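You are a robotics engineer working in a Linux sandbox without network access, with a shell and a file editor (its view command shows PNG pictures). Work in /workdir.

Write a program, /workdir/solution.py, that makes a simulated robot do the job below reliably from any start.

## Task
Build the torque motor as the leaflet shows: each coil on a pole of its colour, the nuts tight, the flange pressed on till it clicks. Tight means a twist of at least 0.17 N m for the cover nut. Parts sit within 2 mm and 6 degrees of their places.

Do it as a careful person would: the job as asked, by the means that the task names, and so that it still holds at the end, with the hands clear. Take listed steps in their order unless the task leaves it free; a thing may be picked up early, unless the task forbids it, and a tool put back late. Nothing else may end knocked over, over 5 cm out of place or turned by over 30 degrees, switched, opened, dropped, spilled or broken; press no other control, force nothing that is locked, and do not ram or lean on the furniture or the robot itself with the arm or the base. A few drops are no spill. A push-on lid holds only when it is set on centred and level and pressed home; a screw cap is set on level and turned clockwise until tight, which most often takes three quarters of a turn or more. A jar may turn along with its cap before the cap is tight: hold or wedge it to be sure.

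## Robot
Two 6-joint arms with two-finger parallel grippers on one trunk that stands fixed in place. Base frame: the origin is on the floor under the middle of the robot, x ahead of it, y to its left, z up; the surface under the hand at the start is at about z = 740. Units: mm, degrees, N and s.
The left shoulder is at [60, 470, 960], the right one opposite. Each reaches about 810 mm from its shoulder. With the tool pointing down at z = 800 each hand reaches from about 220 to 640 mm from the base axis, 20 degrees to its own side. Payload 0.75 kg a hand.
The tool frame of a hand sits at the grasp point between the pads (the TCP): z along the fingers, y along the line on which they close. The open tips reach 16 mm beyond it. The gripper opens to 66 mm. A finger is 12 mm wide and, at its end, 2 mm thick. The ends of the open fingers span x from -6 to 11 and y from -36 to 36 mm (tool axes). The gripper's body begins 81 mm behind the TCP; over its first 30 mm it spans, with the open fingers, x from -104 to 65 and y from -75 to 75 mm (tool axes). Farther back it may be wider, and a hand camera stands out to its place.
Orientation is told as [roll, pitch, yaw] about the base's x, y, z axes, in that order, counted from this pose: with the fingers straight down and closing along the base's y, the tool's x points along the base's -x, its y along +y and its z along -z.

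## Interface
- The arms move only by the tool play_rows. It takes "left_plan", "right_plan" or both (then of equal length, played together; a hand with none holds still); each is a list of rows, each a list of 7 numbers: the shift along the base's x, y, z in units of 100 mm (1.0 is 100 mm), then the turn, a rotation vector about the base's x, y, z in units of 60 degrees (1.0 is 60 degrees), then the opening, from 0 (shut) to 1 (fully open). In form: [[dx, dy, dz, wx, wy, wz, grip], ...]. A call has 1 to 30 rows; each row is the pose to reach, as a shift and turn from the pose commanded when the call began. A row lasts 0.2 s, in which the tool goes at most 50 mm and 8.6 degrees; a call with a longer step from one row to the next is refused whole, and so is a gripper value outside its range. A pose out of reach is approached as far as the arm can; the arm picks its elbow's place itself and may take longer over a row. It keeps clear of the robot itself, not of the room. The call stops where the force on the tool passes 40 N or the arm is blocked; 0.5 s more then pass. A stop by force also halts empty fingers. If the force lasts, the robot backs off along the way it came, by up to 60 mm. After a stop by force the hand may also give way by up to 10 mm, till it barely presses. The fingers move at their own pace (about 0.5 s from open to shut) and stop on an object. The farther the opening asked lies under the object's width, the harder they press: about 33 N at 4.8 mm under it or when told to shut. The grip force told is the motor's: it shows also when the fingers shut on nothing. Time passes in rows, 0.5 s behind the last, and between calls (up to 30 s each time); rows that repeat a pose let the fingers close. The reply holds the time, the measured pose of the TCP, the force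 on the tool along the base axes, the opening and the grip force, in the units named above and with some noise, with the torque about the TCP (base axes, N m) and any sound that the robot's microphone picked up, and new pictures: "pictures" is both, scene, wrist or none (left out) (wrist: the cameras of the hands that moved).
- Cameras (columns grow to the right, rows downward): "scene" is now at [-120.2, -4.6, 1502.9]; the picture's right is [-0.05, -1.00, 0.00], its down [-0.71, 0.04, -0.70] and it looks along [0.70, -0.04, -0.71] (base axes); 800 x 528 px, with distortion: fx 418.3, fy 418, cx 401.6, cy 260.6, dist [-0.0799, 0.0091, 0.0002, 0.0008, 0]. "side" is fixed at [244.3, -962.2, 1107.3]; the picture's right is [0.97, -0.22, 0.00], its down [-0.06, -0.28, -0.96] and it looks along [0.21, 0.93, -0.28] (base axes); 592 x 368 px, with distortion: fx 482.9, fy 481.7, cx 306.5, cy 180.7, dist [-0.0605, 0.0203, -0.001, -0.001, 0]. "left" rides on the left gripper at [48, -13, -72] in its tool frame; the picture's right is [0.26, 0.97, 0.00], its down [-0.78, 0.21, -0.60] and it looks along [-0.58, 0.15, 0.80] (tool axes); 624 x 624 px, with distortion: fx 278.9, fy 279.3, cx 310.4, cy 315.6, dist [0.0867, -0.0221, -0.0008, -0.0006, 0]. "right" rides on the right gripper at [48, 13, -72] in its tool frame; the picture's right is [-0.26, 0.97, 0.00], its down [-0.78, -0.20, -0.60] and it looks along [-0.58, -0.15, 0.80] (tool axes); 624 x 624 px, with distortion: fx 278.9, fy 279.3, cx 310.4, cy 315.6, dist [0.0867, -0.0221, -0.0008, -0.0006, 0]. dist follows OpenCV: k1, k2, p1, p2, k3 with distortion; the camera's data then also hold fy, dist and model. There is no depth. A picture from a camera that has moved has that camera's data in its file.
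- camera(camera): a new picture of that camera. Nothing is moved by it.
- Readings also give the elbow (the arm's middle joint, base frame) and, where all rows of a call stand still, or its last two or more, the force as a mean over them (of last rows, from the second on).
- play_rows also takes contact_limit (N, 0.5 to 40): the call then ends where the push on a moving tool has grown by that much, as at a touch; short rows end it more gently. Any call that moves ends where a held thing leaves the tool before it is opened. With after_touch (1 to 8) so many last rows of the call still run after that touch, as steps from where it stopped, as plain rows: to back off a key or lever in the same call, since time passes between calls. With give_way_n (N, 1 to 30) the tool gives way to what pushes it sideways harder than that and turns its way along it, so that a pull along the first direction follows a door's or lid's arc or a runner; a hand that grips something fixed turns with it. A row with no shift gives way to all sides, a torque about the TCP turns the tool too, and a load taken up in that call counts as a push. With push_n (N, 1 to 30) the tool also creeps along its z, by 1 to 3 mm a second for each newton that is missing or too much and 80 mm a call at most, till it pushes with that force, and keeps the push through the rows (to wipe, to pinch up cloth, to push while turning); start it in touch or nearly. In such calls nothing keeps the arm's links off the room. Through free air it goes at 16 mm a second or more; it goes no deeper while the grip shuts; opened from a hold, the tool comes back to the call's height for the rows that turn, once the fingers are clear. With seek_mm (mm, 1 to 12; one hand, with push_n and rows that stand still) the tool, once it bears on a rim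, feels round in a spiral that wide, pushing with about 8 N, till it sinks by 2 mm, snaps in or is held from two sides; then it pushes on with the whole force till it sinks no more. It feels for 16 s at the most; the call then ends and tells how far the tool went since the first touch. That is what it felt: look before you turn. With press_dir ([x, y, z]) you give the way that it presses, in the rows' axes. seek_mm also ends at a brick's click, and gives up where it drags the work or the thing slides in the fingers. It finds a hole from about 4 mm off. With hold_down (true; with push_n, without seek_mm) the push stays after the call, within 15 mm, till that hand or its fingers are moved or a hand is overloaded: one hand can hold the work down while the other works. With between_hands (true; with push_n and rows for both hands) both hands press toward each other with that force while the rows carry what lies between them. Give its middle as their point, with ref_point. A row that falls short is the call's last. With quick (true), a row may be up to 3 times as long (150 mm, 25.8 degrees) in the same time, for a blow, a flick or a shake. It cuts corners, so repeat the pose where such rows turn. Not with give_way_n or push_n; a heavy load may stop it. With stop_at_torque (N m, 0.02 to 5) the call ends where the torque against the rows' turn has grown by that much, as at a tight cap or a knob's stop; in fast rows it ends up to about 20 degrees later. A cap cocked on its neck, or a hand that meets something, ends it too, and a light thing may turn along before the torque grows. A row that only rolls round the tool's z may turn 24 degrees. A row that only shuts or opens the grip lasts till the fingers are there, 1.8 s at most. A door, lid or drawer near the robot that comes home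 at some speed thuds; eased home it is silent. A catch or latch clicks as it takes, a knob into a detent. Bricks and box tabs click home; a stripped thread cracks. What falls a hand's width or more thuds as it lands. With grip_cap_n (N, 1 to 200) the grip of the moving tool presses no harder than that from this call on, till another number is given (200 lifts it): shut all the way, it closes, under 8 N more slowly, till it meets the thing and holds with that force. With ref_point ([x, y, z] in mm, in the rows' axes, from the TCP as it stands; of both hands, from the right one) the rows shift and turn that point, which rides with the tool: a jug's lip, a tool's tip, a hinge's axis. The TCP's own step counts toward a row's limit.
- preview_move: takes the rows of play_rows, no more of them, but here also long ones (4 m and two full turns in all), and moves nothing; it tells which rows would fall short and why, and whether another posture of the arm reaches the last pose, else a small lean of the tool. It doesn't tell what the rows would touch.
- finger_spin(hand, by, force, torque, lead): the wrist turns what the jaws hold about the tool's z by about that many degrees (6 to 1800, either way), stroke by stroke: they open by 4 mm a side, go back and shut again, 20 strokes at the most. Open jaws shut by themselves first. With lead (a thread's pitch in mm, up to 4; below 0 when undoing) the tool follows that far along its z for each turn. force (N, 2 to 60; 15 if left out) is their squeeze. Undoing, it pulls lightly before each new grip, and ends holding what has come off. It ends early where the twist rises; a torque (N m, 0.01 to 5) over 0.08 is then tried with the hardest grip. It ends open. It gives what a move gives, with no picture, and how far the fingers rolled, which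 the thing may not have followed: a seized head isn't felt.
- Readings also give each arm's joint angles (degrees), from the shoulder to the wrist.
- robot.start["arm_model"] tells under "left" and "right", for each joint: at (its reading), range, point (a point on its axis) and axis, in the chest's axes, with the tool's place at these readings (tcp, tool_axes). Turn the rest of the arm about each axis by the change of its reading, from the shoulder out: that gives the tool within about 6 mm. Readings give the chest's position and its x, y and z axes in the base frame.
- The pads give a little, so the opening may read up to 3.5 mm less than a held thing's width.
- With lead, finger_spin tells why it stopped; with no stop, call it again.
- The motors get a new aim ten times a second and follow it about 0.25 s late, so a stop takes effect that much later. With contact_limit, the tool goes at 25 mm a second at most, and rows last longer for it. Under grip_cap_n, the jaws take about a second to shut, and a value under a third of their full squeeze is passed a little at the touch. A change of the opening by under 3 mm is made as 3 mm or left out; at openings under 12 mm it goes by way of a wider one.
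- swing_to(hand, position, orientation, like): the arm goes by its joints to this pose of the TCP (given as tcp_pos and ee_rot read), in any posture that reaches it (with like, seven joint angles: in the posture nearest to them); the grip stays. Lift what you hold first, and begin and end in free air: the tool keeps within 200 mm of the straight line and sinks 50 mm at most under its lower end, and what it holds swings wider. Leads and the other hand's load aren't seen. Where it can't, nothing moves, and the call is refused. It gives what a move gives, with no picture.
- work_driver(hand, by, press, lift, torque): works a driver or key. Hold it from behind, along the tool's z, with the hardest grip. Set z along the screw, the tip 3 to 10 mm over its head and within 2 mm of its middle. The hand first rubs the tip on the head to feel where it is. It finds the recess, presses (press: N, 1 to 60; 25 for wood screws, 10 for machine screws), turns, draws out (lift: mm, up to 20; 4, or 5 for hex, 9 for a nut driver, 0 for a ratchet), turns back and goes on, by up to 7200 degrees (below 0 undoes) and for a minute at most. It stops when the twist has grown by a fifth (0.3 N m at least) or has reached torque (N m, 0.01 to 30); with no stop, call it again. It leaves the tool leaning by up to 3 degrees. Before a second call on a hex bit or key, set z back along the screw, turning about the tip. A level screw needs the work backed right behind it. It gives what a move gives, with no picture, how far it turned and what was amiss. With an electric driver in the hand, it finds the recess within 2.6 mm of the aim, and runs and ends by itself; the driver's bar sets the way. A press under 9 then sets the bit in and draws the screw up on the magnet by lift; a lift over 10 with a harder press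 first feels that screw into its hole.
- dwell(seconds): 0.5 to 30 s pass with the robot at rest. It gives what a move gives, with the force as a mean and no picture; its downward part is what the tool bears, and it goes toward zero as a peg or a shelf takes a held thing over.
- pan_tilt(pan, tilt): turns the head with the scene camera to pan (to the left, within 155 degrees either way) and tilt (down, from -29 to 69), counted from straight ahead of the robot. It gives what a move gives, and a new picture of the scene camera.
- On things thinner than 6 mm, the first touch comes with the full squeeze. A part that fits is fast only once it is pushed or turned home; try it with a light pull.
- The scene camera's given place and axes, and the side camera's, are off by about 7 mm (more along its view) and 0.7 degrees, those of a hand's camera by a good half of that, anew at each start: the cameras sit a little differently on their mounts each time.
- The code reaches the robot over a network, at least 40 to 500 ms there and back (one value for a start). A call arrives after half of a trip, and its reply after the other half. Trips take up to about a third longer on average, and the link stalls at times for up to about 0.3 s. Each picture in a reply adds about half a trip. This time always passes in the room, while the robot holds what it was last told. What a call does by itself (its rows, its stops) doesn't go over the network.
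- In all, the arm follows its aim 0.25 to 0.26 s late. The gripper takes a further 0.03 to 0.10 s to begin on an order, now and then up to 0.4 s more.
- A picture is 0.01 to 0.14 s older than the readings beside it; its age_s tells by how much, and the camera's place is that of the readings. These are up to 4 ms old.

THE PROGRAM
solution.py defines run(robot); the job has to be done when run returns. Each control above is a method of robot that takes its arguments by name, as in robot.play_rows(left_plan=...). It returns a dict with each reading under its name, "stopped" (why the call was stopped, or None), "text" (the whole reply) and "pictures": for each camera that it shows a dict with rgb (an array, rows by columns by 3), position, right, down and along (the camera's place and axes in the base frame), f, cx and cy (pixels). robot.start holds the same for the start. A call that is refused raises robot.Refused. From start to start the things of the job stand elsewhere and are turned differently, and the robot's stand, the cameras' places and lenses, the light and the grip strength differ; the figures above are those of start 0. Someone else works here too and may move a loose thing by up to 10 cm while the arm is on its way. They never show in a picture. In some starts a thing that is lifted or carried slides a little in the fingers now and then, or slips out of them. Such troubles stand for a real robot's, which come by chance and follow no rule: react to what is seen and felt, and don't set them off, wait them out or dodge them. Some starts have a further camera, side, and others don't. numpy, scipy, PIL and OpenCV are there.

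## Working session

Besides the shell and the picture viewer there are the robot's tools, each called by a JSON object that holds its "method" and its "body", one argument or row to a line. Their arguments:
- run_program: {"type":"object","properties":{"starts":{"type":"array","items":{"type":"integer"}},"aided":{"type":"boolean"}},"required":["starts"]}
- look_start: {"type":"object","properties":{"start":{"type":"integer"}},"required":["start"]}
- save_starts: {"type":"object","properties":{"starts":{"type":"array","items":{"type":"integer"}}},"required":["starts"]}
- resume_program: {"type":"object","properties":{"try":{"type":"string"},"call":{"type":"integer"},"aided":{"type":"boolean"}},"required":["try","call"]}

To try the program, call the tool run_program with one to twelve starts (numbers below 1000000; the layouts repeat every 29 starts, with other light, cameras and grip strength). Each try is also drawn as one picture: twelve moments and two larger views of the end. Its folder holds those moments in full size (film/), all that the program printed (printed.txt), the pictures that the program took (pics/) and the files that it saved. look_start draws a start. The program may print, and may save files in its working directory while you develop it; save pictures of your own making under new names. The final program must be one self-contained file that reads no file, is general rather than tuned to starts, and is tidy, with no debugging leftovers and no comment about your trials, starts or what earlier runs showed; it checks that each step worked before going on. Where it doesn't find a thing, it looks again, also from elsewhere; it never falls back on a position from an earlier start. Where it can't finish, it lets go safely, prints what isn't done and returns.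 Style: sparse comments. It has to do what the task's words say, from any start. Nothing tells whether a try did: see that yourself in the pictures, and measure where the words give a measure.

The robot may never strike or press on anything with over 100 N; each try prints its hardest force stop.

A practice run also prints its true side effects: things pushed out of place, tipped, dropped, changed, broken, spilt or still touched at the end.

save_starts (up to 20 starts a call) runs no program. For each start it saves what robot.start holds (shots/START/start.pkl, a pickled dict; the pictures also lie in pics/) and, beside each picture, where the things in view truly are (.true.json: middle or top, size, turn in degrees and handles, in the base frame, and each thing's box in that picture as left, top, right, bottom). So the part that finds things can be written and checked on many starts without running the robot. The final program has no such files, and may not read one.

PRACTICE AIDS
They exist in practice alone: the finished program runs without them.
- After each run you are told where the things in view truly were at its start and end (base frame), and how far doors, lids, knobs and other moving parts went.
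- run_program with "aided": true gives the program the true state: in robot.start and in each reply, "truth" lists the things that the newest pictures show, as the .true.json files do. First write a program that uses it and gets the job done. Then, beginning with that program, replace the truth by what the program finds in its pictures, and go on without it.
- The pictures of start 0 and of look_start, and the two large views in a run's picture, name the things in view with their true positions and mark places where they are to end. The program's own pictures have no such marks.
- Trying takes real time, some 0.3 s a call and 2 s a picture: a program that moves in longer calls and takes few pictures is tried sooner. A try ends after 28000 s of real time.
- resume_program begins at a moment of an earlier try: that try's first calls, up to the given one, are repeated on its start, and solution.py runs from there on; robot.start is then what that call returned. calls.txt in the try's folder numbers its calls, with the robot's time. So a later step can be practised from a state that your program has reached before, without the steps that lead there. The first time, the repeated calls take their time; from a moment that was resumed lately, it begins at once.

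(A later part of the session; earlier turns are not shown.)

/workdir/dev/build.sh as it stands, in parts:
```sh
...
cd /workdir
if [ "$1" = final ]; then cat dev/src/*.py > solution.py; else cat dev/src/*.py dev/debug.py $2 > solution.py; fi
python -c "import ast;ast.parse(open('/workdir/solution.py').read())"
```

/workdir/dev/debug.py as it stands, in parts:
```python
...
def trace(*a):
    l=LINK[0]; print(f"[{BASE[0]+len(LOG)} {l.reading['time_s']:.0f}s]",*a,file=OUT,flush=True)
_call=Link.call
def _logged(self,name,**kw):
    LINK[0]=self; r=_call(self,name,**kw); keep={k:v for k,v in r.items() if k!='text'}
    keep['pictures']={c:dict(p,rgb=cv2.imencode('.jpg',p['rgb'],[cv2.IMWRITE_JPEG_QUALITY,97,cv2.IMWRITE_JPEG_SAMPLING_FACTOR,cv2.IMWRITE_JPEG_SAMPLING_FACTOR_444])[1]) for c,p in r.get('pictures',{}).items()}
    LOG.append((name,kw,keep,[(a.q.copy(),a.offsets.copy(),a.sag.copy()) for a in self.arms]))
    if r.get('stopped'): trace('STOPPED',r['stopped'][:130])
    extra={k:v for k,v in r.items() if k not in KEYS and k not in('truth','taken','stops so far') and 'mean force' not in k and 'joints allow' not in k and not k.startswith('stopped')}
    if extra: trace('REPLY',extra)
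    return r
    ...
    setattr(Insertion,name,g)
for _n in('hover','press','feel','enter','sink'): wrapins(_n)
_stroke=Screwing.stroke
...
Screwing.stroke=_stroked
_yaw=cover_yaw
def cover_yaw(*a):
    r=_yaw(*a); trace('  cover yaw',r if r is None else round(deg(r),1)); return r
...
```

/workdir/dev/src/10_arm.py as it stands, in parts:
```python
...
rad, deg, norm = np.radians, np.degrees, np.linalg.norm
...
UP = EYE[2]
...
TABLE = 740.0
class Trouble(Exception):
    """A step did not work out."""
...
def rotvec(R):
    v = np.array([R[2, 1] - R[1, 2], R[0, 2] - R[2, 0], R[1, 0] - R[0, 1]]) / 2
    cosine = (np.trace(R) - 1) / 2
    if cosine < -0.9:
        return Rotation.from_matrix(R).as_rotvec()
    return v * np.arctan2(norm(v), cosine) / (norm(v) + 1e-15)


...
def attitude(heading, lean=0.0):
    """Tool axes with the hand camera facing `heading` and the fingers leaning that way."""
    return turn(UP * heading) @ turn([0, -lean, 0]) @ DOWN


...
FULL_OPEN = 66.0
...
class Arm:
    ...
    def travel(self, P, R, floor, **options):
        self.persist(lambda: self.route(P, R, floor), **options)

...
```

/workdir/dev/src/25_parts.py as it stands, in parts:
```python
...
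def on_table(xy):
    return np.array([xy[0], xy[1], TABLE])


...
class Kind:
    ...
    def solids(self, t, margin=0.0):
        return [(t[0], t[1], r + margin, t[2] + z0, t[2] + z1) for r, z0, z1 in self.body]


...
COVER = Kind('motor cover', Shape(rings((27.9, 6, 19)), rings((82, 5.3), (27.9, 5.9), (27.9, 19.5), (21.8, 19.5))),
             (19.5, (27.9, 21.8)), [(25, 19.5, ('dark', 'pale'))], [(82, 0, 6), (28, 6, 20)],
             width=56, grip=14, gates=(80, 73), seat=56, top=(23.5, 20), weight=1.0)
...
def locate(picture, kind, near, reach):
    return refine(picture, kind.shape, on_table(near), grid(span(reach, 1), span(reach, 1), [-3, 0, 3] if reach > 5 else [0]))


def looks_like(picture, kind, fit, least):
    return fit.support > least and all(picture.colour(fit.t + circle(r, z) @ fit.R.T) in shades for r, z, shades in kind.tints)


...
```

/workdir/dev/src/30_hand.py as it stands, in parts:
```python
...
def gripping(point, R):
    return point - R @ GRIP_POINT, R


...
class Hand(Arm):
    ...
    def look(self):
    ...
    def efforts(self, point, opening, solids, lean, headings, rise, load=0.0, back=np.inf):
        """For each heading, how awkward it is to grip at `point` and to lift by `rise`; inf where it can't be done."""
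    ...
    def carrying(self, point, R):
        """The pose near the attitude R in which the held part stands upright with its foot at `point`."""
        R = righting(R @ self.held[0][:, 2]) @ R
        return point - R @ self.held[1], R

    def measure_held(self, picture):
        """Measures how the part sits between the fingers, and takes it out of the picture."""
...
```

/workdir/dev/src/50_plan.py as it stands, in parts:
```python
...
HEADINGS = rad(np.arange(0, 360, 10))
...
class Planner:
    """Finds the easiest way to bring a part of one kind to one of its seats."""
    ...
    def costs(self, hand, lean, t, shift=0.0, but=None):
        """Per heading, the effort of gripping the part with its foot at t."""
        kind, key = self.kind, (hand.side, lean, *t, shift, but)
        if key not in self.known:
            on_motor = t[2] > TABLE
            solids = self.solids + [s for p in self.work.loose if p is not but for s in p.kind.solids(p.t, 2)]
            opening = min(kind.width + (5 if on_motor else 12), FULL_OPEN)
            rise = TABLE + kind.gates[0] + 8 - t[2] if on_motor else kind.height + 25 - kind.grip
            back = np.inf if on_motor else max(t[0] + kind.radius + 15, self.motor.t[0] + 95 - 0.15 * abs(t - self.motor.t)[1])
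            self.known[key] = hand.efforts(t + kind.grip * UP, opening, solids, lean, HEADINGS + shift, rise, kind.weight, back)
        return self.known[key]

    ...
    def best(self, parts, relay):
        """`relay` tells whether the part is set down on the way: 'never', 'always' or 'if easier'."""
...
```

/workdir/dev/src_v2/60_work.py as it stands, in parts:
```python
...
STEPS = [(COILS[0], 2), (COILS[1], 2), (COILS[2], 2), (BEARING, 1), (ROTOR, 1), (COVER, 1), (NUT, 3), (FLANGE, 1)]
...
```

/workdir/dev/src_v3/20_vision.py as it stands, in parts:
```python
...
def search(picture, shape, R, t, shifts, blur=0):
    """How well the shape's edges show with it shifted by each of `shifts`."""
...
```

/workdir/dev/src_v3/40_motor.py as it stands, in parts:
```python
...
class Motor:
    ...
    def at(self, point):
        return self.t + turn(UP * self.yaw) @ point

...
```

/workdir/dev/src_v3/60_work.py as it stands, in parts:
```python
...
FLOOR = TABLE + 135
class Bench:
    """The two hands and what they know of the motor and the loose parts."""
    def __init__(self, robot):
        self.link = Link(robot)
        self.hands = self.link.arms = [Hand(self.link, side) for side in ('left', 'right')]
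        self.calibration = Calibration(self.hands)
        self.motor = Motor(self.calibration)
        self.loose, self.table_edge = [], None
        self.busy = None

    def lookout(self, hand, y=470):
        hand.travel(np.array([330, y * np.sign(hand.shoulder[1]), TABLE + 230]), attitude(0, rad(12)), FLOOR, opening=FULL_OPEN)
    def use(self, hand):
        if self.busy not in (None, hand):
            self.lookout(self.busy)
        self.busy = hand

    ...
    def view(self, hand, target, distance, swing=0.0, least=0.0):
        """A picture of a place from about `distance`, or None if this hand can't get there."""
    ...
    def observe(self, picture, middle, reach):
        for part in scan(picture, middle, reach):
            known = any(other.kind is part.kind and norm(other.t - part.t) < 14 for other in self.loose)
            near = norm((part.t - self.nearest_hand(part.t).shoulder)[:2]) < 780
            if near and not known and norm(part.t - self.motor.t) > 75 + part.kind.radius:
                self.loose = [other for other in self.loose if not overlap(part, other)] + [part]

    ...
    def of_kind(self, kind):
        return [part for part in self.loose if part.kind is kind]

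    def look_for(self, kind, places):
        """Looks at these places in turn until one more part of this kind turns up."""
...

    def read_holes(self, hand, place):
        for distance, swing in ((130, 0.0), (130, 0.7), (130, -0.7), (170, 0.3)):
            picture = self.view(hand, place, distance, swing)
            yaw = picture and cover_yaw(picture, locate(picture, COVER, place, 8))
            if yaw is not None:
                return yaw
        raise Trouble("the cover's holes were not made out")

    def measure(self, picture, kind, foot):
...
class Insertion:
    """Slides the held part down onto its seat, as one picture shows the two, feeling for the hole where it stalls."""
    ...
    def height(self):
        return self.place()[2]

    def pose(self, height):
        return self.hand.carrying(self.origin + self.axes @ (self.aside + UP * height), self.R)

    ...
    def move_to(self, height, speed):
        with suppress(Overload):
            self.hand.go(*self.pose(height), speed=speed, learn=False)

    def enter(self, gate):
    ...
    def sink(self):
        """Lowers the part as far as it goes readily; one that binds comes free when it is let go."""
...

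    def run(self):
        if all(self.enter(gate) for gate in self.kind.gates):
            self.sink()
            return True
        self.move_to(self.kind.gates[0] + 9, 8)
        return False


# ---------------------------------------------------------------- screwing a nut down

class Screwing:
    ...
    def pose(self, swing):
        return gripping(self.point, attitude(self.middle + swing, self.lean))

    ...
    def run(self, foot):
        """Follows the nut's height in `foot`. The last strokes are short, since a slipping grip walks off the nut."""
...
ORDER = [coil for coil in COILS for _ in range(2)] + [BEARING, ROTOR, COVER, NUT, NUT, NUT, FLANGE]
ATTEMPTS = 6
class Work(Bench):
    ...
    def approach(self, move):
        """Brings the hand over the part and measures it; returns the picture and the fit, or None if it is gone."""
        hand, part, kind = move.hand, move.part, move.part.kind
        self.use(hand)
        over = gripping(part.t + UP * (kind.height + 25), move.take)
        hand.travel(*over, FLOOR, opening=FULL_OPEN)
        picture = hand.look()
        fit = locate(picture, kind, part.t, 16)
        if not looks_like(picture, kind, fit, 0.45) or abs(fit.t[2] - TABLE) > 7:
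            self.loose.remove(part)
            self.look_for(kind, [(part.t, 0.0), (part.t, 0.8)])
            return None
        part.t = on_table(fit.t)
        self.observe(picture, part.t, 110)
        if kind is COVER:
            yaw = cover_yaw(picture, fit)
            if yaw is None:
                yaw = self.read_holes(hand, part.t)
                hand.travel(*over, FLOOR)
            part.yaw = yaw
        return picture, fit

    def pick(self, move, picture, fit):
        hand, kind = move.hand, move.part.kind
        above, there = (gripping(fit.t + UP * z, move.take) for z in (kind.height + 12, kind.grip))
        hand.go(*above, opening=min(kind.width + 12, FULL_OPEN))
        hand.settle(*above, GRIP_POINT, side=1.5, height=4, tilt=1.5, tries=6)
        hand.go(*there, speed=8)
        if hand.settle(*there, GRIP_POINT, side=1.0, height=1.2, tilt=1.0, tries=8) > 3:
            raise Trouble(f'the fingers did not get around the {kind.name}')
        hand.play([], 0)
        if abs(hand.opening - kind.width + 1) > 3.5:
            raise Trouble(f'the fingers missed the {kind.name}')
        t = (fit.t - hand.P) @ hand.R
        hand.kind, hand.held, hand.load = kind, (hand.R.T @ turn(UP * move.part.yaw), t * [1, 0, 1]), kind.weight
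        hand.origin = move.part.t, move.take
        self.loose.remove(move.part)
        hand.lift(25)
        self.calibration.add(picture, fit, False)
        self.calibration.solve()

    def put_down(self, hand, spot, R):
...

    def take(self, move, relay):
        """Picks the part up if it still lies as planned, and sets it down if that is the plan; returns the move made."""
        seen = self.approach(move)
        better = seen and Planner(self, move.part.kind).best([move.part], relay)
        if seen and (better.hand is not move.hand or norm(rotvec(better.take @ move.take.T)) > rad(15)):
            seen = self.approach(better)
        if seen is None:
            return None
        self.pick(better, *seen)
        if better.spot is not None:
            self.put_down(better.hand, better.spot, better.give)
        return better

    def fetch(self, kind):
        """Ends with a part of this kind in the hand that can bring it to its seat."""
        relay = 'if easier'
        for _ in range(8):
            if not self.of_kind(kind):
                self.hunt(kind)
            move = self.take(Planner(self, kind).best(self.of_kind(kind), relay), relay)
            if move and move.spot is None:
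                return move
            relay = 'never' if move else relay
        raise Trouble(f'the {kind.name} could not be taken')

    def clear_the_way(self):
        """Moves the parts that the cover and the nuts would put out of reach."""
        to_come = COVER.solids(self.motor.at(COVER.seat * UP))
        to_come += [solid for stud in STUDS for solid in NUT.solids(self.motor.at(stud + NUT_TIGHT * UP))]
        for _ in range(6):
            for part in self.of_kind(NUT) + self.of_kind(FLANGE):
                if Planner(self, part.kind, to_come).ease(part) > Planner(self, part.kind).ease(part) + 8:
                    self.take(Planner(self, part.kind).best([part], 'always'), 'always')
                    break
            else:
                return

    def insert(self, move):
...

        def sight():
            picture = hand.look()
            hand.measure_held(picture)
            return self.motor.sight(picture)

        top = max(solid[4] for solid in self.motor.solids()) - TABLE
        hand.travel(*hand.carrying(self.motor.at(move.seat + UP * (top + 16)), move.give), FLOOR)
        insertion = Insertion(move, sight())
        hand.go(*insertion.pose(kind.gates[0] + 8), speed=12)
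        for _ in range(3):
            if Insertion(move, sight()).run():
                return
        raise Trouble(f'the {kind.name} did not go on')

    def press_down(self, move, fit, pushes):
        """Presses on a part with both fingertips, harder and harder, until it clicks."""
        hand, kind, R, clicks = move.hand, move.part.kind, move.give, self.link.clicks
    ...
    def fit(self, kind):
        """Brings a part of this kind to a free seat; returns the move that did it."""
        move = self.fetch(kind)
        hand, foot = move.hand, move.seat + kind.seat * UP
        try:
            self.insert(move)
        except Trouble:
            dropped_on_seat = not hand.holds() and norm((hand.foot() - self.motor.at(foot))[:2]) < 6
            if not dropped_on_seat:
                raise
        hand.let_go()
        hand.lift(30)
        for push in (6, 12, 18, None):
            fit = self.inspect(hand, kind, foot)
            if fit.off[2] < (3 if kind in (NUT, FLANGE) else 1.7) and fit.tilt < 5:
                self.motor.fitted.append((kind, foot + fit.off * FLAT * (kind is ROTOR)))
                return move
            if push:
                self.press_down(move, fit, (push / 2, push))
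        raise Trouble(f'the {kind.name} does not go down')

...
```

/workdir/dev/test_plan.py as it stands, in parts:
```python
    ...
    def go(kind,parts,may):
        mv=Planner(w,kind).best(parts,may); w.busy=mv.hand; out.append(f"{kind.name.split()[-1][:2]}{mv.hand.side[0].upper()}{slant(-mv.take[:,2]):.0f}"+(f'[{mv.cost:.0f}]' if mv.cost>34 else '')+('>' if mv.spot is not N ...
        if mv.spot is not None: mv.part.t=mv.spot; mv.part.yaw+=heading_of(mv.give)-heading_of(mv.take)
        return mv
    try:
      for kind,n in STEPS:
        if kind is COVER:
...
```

```bash
cd /workdir; python - <<'E'
import re,glob,collections
import numpy as np
D=collections.defaultdict(list)
for f in sorted(glob.glob('runs/02[34]*/out.txt')):
    for l in open(f):
        m=re.search(r'===== \w+ (\w+)',l)
        if m: k=m[1]
        m=re.search(r'sink \[(.*)\]',l)
        if m: D[k].append([float(x) for x in m[1].split()])
for k,v in D.items():
    v=np.array(v); r=np.hypot(v[:,0],v[:,1]); print(k,len(v),'lat',np.percentile(r,[50,90]).round(1),np.sort(r)[-3:].round(1),'z',np.percentile(v[:,2],[0,50,90]).round(1),np.sort(v[:,2])[-3:])
E
grep -h "held " runs/024*/out.txt | python -c "
import sys,re,collections,numpy as np
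D=collections.defaultdict(list)
for l in sys.stdin:
    m=re.search(r'held \w+ (\w+) t .* sup ([\d.]+)/(\d+)',l)
    if m: D[m[1]].append(float(m[2]))
for k,v in D.items(): print(k,len(v),np.percentile(v,[0,5,50,100]))"
```

```text
coil 144 lat [0.4 0.9] [1.5 1.6 2. ] z [25.  28.2 29. ] [34.89 35.23 35.3 ]
bearing 23 lat [0.7 1.4] [1.4 1.5 7.2] z [43.2 44.4 45. ] [44.96 45.1  62.79]
rotor 19 lat [0.5 1.1] [1.1 1.1 1.9] z [43.6 44.3 45.1] [44.94 45.63 46.9 ]
cover 19 lat [0.7 1. ] [1.  1.1 1.2] z [56.4 56.8 57.1] [57.13 57.13 57.17]
nut 54 lat [0.7 1.7] [2.1 3.4 3.8] z [66.7 67.8 68.6] [68.64 68.69 69.  ]
flange 18 lat [0.5 0.8] [0.7 0.9 1.3] z [81.4 82.2 82.9] [82.85 82.89 82.97]
coil 154 [0.61   0.7065 0.81   0.88  ]
bearing 23 [0.57  0.677 0.81  0.94 ]
rotor 22 [0.56   0.5705 0.77   0.86  ]
cover 28 [0.5   0.527 0.81  0.87 ]
nut 55 [0.68  0.744 0.85  0.94 ]
flange 20 [0.41   0.7805 0.865  0.94  ]
```

```bash
cd /workdir; python - <<'E'
import re
def sub(f,a,b,n=1):
    p=f'/workdir/dev/{f}' if f=='debug.py' else f'/workdir/dev/src/{f}'; s=open(p).read(); assert s.count(a)==n,(f,a,s.count(a)); open(p,'w').write(s.replace(a,b))
W='60_work.py'
sub(W,'''        self.loose, self.table_edge = [], None
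        self.busy = None
''','''        self.loose, self.table_edge = [], None
        self.busy = None
        self.trying, self.failed = [], []
''')
sub(W,'''    def read_holes(self, hand, place):
        for distance, swing in ((130, 0.0), (130, 0.7), (130, -0.7), (170, 0.3)):
            picture = self.view(hand, place, distance, swing)
            yaw = picture and cover_yaw(picture, locate(picture, COVER, place, 8))
            if yaw is not None:
                return yaw
        raise Trouble("the cover's holes were not made out")
''','''    def forget(self, part):
        self.loose = [other for other in self.loose if other is not part]

    def confirm(self, hand, part):
        """Whether a look from above shows the part at its place; one that is gone is looked for nearby."""
        kind = part.kind
        for distance, swing in ((130, 0.0), (130, 0.7), (130, -0.7), (170, 0.3)):
            picture = self.view(hand, part.t, distance, swing)
            if picture is None:
                continue
            fit = locate(picture, kind, part.t, 16)
            if not looks_like(picture, kind, fit, 0.5) or abs(fit.t[2] - TABLE) > 7:
                self.forget(part)
                self.look_for(kind, [(part.t, 0.0), (part.t, 0.8)])
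                return False
            part.t, part.yaw = on_table(fit.t), cover_yaw(picture, fit) if kind is COVER else 0.0
            self.observe(picture, part.t, 150)
            if part.yaw is not None:
                return True
        part.yaw = 0.0
        raise Trouble(f'the {kind.name} was not made out')
''')
sub(W,'''    def run(self):
        if all(self.enter(gate) for gate in self.kind.gates):
            self.sink()
            return True
        self.move_to(self.kind.gates[0] + 9, 8)
        return False
''','''    def run(self):
        entered = all(self.enter(gate) for gate in self.kind.gates)
        if entered:
            self.sink()
        return entered

    def is_on(self):
        return norm(self.place()[:2]) < 4 and self.height() < max(self.bottom + 3, self.kind.gates[-1] - 5)
''')
sub(W,'''        """Brings the hand over the part and measures it; returns the picture and the fit, or None if it is gone."""
        hand, part, kind = move.hand, move.part, move.part.kind
        self.use(hand)
        over = gripping(part.t + UP * (kind.height + 25), move.take)
        hand.travel(*over, FLOOR, opening=FULL_OPEN)
        picture = hand.look()
        fit = locate(picture, kind, part.t, 16)
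        if not looks_like(picture, kind, fit, 0.45) or abs(fit.t[2] - TABLE) > 7:
            self.loose.remove(part)
            self.look_for(kind, [(part.t, 0.0), (part.t, 0.8)])
            return None
        part.t = on_table(fit.t)
        self.observe(picture, part.t, 110)
        if kind is COVER:
            yaw = cover_yaw(picture, fit)
            if yaw is None:
                yaw = self.read_holes(hand, part.t)
                hand.travel(*over, FLOOR)
            part.yaw = yaw
        return picture, fit
''','''        """Brings the hand over the part and measures it; returns the picture and the fit, or None if it is gone."""
        hand, part, kind = move.hand, move.part, move.part.kind
        self.use(hand)
        self.trying = [(hand, part.t, move.take)]
        hand.travel(*gripping(part.t + UP * (kind.height + 25), move.take), FLOOR, opening=FULL_OPEN)
        picture = hand.look()
        fit = locate(picture, kind, part.t, 10)
        if fit.support < 0.45 or abs(fit.t[2] - TABLE) > 7:
            self.failed += self.trying
            return None
        part.t = on_table(fit.t)
        if kind is COVER:
            part.yaw = cover_yaw(picture, fit) or part.yaw
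        return picture, fit
''')
sub(W,"        self.loose.remove(move.part)\n","        self.forget(move.part)\n")
sub(W,'''    def take(self, move, relay):
        """Picks the part up if it still lies as planned, and sets it down if that is the plan; returns the move made."""
        seen = self.approach(move)
        better = seen and Planner(self, move.part.kind).best([move.part], relay)
        if seen and (better.hand is not move.hand or norm(rotvec(better.take @ move.take.T)) > rad(15)):
            seen = self.approach(better)
        if seen is None:
            return None
        self.pick(better, *seen)
        if better.spot is not None:
            self.put_down(better.hand, better.spot, better.give)
        return better
''','''    def take(self, parts, relay):
        """Picks the handiest of these parts up if it is still there, and sets it down if that is the plan; returns the move made."""
        move = Planner(self, parts[0].kind).best(parts, relay)
        if not self.confirm(move.hand, move.part):
            return None
        move = Planner(self, move.part.kind).best([move.part], relay)
        seen = self.approach(move)
        if seen is None:
            return None
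        self.pick(move, *seen)
        if move.spot is not None:
            self.put_down(move.hand, move.spot, move.give)
        return move
''')
sub(W,"self.take(Planner(self, kind).best(self.of_kind(kind), relay), relay)","self.take(self.of_kind(kind), relay)")
sub(W,"self.take(Planner(self, part.kind).best([part], 'always'), 'always')","self.take([part], 'always')")
sub(W,'''        def sight():
            picture = hand.look()
            hand.measure_held(picture)
            return self.motor.sight(picture)

        top = max(solid[4] for solid in self.motor.solids()) - TABLE
        hand.travel(*hand.carrying(self.motor.at(move.seat + UP * (top + 16)), move.give), FLOOR)
        insertion = Insertion(move, sight())
        hand.go(*insertion.pose(kind.gates[0] + 8), speed=12)
        for _ in range(3):
            if Insertion(move, sight()).run():
                return
        raise Trouble(f'the {kind.name} did not go on')
''','''        def sight():
            picture = hand.look()
            hand.measure_held(picture)
            return Insertion(move, self.motor.sight(picture))

        top = max(solid[4] for solid in self.motor.solids()) - TABLE
        self.trying = [(hand, self.motor.at(move.seat + UP * (kind.seat + kind.slide)), move.give)]
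        hand.travel(*hand.carrying(self.motor.at(move.seat + UP * (top + 16)), move.give), FLOOR)
        hand.go(*sight().pose(kind.gates[0] + 8), speed=12)
        for _ in range(3):
            insertion = sight()
            if insertion.run() and sight().is_on():
                return
            insertion.move_to(kind.gates[0] + 9, 8)
        raise Trouble(f'the {kind.name} did not go on')
''')
sub(W,'''            except Trouble:
                if attempt == ATTEMPTS - 1:
                    raise
''','''            except Trouble:
                self.failed += self.trying
                self.trying = []
                if attempt == ATTEMPTS - 1:
                    raise
''')
sub('50_plan.py','''            self.known[key] = hand.efforts(t + kind.grip * UP, opening, solids, lean, HEADINGS + shift, rise, kind.weight, back)
''','''            costs = hand.efforts(t + kind.grip * UP, opening, solids, lean, HEADINGS + shift, rise, kind.weight, back)
            for other, place, R in self.work.failed:
                if other is hand and norm(place - t) < 10:
                    costs += [6 * (norm(rotvec(attitude(heading, lean) @ R.T)) < rad(17)) for heading in HEADINGS + shift]
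            self.known[key] = costs
''')

# debug
sub('debug.py','''    LINK[0]=self; r=_call(self,name,**kw); keep=''','''    LINK[0]=self; real=self.robot; box=[]
    class Spy:
        Refused=real.Refused
        def __getattr__(s,n): return lambda **k: box.append(getattr(real,n)(**k)) or box[-1]
    self.robot=Spy()
    try: return _call(self,name,**kw)
    finally:
        self.robot=real
        if box: _keep(self,name,kw,box[0])
def _keep(self,name,kw,r):
    keep=''')
sub('debug.py',"for _n in('hover','press','feel','enter','sink')","for _n in('hover','press','feel','enter','sink','is_on')")
sub('debug.py',"_yaw=cover_yaw\n","""_confirm=Bench.confirm
def _confirmed(self,hand,part):
    t=part.t; r=_confirm(self,hand,part); trace('  confirm',part.kind.name,hand.side,r,t[:2],part.t[:2]-t[:2]); return r
Bench.confirm=_confirmed
_yaw=cover_yaw
""")
s=open('/workdir/dev/test_plan.py').read()
s=s.replace("for kind,n in STEPS:","for kind,n in [(k,1) for k in ORDER]:")
open('/workdir/dev/test_plan.py','w').write(s)
E
sed -n '/^def _keep/,/^KEYS/p' dev/debug.py | cut -c1-150; dev/build.sh dev; (python dev/test_plan.py $(seq 0 2 28) > /tmp/p0.txt & python dev/test_plan.py $(seq 1 2 27) > /tmp/p1.txt; wait); sort -n /tmp/p0.txt /tmp/p1.txt
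```

```text
def _keep(self,name,kw,r):
    keep={k:v for k,v in r.items() if k!='text'}
    keep['pictures']={c:dict(p,rgb=cv2.imencode('.jpg',p['rgb'],[cv2.IMWRITE_JPEG_QUALITY,97,cv2.IMWRITE_JPEG_SAMPLING_FACTOR,cv2.IMWRITE_JPEG_SAMPLIN
    LOG.append((name,kw,keep,[(a.q.copy(),a.offsets.copy(),a.sag.copy()) for a in self.arms]))
    if r.get('stopped'): trace('STOPPED',r['stopped'][:130])
    extra={k:v for k,v in r.items() if k not in KEYS and k not in('truth','taken','stops so far') and 'mean force' not in k and 'joints allow' not in 
    if extra: trace('REPLY',extra)
    return r
KEYS={'stopped','text','time_s','pictures','chest position','chest axes','head pan, tilt','arm_model'}|{s+'_'+k for s in('left','right') for k in('tcp
0(0): coR0 coL28 coR0 coR28 coR16 coL34 beL34 roR8 early flR34> coR8 nuR22 (r22/144) nuL16 (r8/176) nuR22 (r0/240) flR0 8s
1(1): coL0> coR0 coL8> coR28 coR0 coR22 coR34 coL22> coR8 beL34> beR8 roR16 coR16 nuR22 (r28/120) nuR34 (r22/128) nuL0> nuR0 (r0/240) flL22> flR8 14s
2(2): coL0 coL8 coL0 coL16 coL0 coL8 beL16 roL28 early nuL22> coR0> coL16 nuL8 (l16/136) nuL8 (l0/160) nuL0 (l0/168) flL0 11s
3(3): coL0 coL22 coL0 coL16 coL8 coL22 beL0 roR0[53]> roL34[37] coR0> coL22 nuL16 (l22/120) nuL8 (l8/160) nuL0 (l0/172) flL8 9s
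4(4): coR16 coL28 coL22 coL16> coR8 coR0 coL34 beL34 roR8 coR8 nuR22 (r28/128) nuL16 (r16/168) nuL0> nuR0 (r0/240) flL34> flR8 10s
5(5): coL22 coR28 coR8 coL0> coR22 coL28 coL34 beL28 roR22 coR16 nuR28 (r34/96) nuL16 (l16/124) nuL22> nuR0 (r0/240) flL28 9s
6(6): coR16 coR34 coR8 coL0[36]> coR28 coR28 coL0> coR28 beL0> beR22 roR34 coR22 nuR34 (r40/64) nuR22 (r28/128) nuR8 (r0/240) flL45[53]> flR22 8s
7(7): coL8 coL8 coL0 coL8 coL0 coL16 beR16> beL0 roR0> roL0 coR0> coL0 nuL28 (l8/140) nuL28 (l0/156) nuR34> nuL0 (l0/168) flL0 18s
8(8): coL16 coL28> coR0 coL16 coR28 coR28 coR28 beL28 roR16 coR8 nuR22 (r28/128) nuL8 (r16/160) nuR0 (r0/240) flL28 9s
9(9): coL0> coR8 coL22> coR22 coR8 coL0> coR22 coL8> coR0 coL8> coR28 beL0> beR16 roR28 coR16 nuR28 (r40/88) nuR16 (r16/152) nuR28 (r0/240) flL22> flR16 16s
10(10): coL0> coR0 coL8> coR8 coL0> coR0 coR28 coR16 coL28> coR0 beL0> beR0 roR0 coR0 nuR16 (r16/144) nuR28 (r0/240) nuL28 (r0/240) flL16> flR0 19s
11(11): coR16 coL34 coL28 coL22[41]> coR28 coR16 coL34 beL34 roR34[37] coR28 nuR34 (r45/64) nuL28 (l22/104) nuR8 (r8/200) flL40 6s
12(12): coL16 coL28 coL8 coL28 coL16 coL28 beL22 roR34[43] coR28 nuL22 (l28/108) nuR22 (r28/128) nuL8 (l0/160) flL22 8s
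13(13): coL0 coL8 coL0 coL8 coL0 coL16 beL8 roL28> roL0 coR34[34]> coL16 nuL0 (l0/164) nuL0 (l0/176) nuL16 (l0/176) flL0 12s
14(14): coL28 coL28 coL16 coL34 coL16 coL34 beL28 roR34[55] coR34 nuR34 (r40/88) nuL22 (l28/116) nuL22 (r22/128) flL28 6s
15(15): coR22 coR40[37] coR22 coL40[35] coL34 coL28[46]> coR34 beL0[34]> beR28 roR34[49] coR34 nuL45[53] (l50/32) nuR28 (r34/104) nuR22 (r28/128) flL0[37]> flR34 6s
16(16): coL16 coR28 coL16 coL8> coR0 coL22 coL28 beL40> beR0 roR0 coR0 nuR22 (r28/128) nuL8 (r0/240) nuL28> nuR0 (r0/240) flL28 13s
17(17): coR0 coL16> coR0 coL0> coR0 coL8> coR0 coR8 coR28 beR16 roR0 early flR16> coR0 nuR0 (r0/240) nuR22 (r0/240) nuR40> nuR0 (r0/240) flR0 15s
18(18): coL0 coL16 coL0 coL8 coL0 coL16 beL0 roR0> roL22 coR0> coL8 nuL16 (l16/124) nuL8 (l16/136) nuL0 (l0/172) flL8 11s
19(19): coL28> coR0 coR34 coR16 coR16 coL16> coR0 coL16> coR0 beL22> beR0 roR0 coR0 nuR8 (r0/240) nuR16 (r0/240) nuR22 (r0/240) flL0> flR0 17s
20(20): coL8 coR16 coL8 coL34 coL16 coL22 beL16 roR34[38] coR28 nuL28 (l34/96) nuR8 (r8/208) nuL0 (l0/164) flL16 8s
21(21): coL16 coL34 coL8 coL28 coL16 coL28 beL22 roR16[52]> roL28 coR40[55] nuL34 (l34/72) nuL22 (l28/100) nuL0 (l0/168) flL22 7s
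22(22): coL0> coR28 coL0[71]> coR45[58] coR28 coL0[85]> coR45[72] coR34 coL28[43]> coR34 beL0[37]> beR28 roR34[58] coR34 nuL40[40] (l50/56) nuR40[39] (r45/40) nuR16 (r22/136) flL0[40]> flR34 7s
23(23): coL8 coL34 coL16 coL45[50]> coR22 coR8 coL16 beL28 roR22 coR16 nuL22 (l28/104) nuR0 (r0/240) nuR40> nuR0 (r0/240) flL22 10s
24(24): coR28 coL28> coR0 coR0 coR0 coR8 coR22 beL45[37]> beR0 roR0 coR0 nuR0 (r0/240) nuR28 (r0/240) nuL0> nuR0 (r0/240) flL16> flR0 12s
25(25): coL28 coL50[78] coR22 coL34 coL28 coL0[35]> coR28 beL34 roR40[63] coR40[36] nuR34 (r40/56) nuL28 (l34/96) nuL28 (r28/128) flL40 5s
26(26): coR8 coR34 coR34 coR40[34]> coR0 coR0 coL0> coR16 beL0> beR0 roR0 coR16 nuR16 (r16/144) nuR28 (r0/240) nuR28 (r0/240) flL22> flR0 16s
27(27): coL16 coL34 coL8 coL34 coR16 coL28 beL22 roR34[34] coR28 nuL34 (l40/80) nuL28 (r8/224) nuR40> nuL8 (l0/164) flL22 8s
28(28): coL16 coR16 coL8 coL28 coL16 coL22 beL16 roR34 early nuR45[47]> coR22 nuL28 (l28/92) nuR0 (r0/240) nuL0 (l0/160) flL16 9s
```

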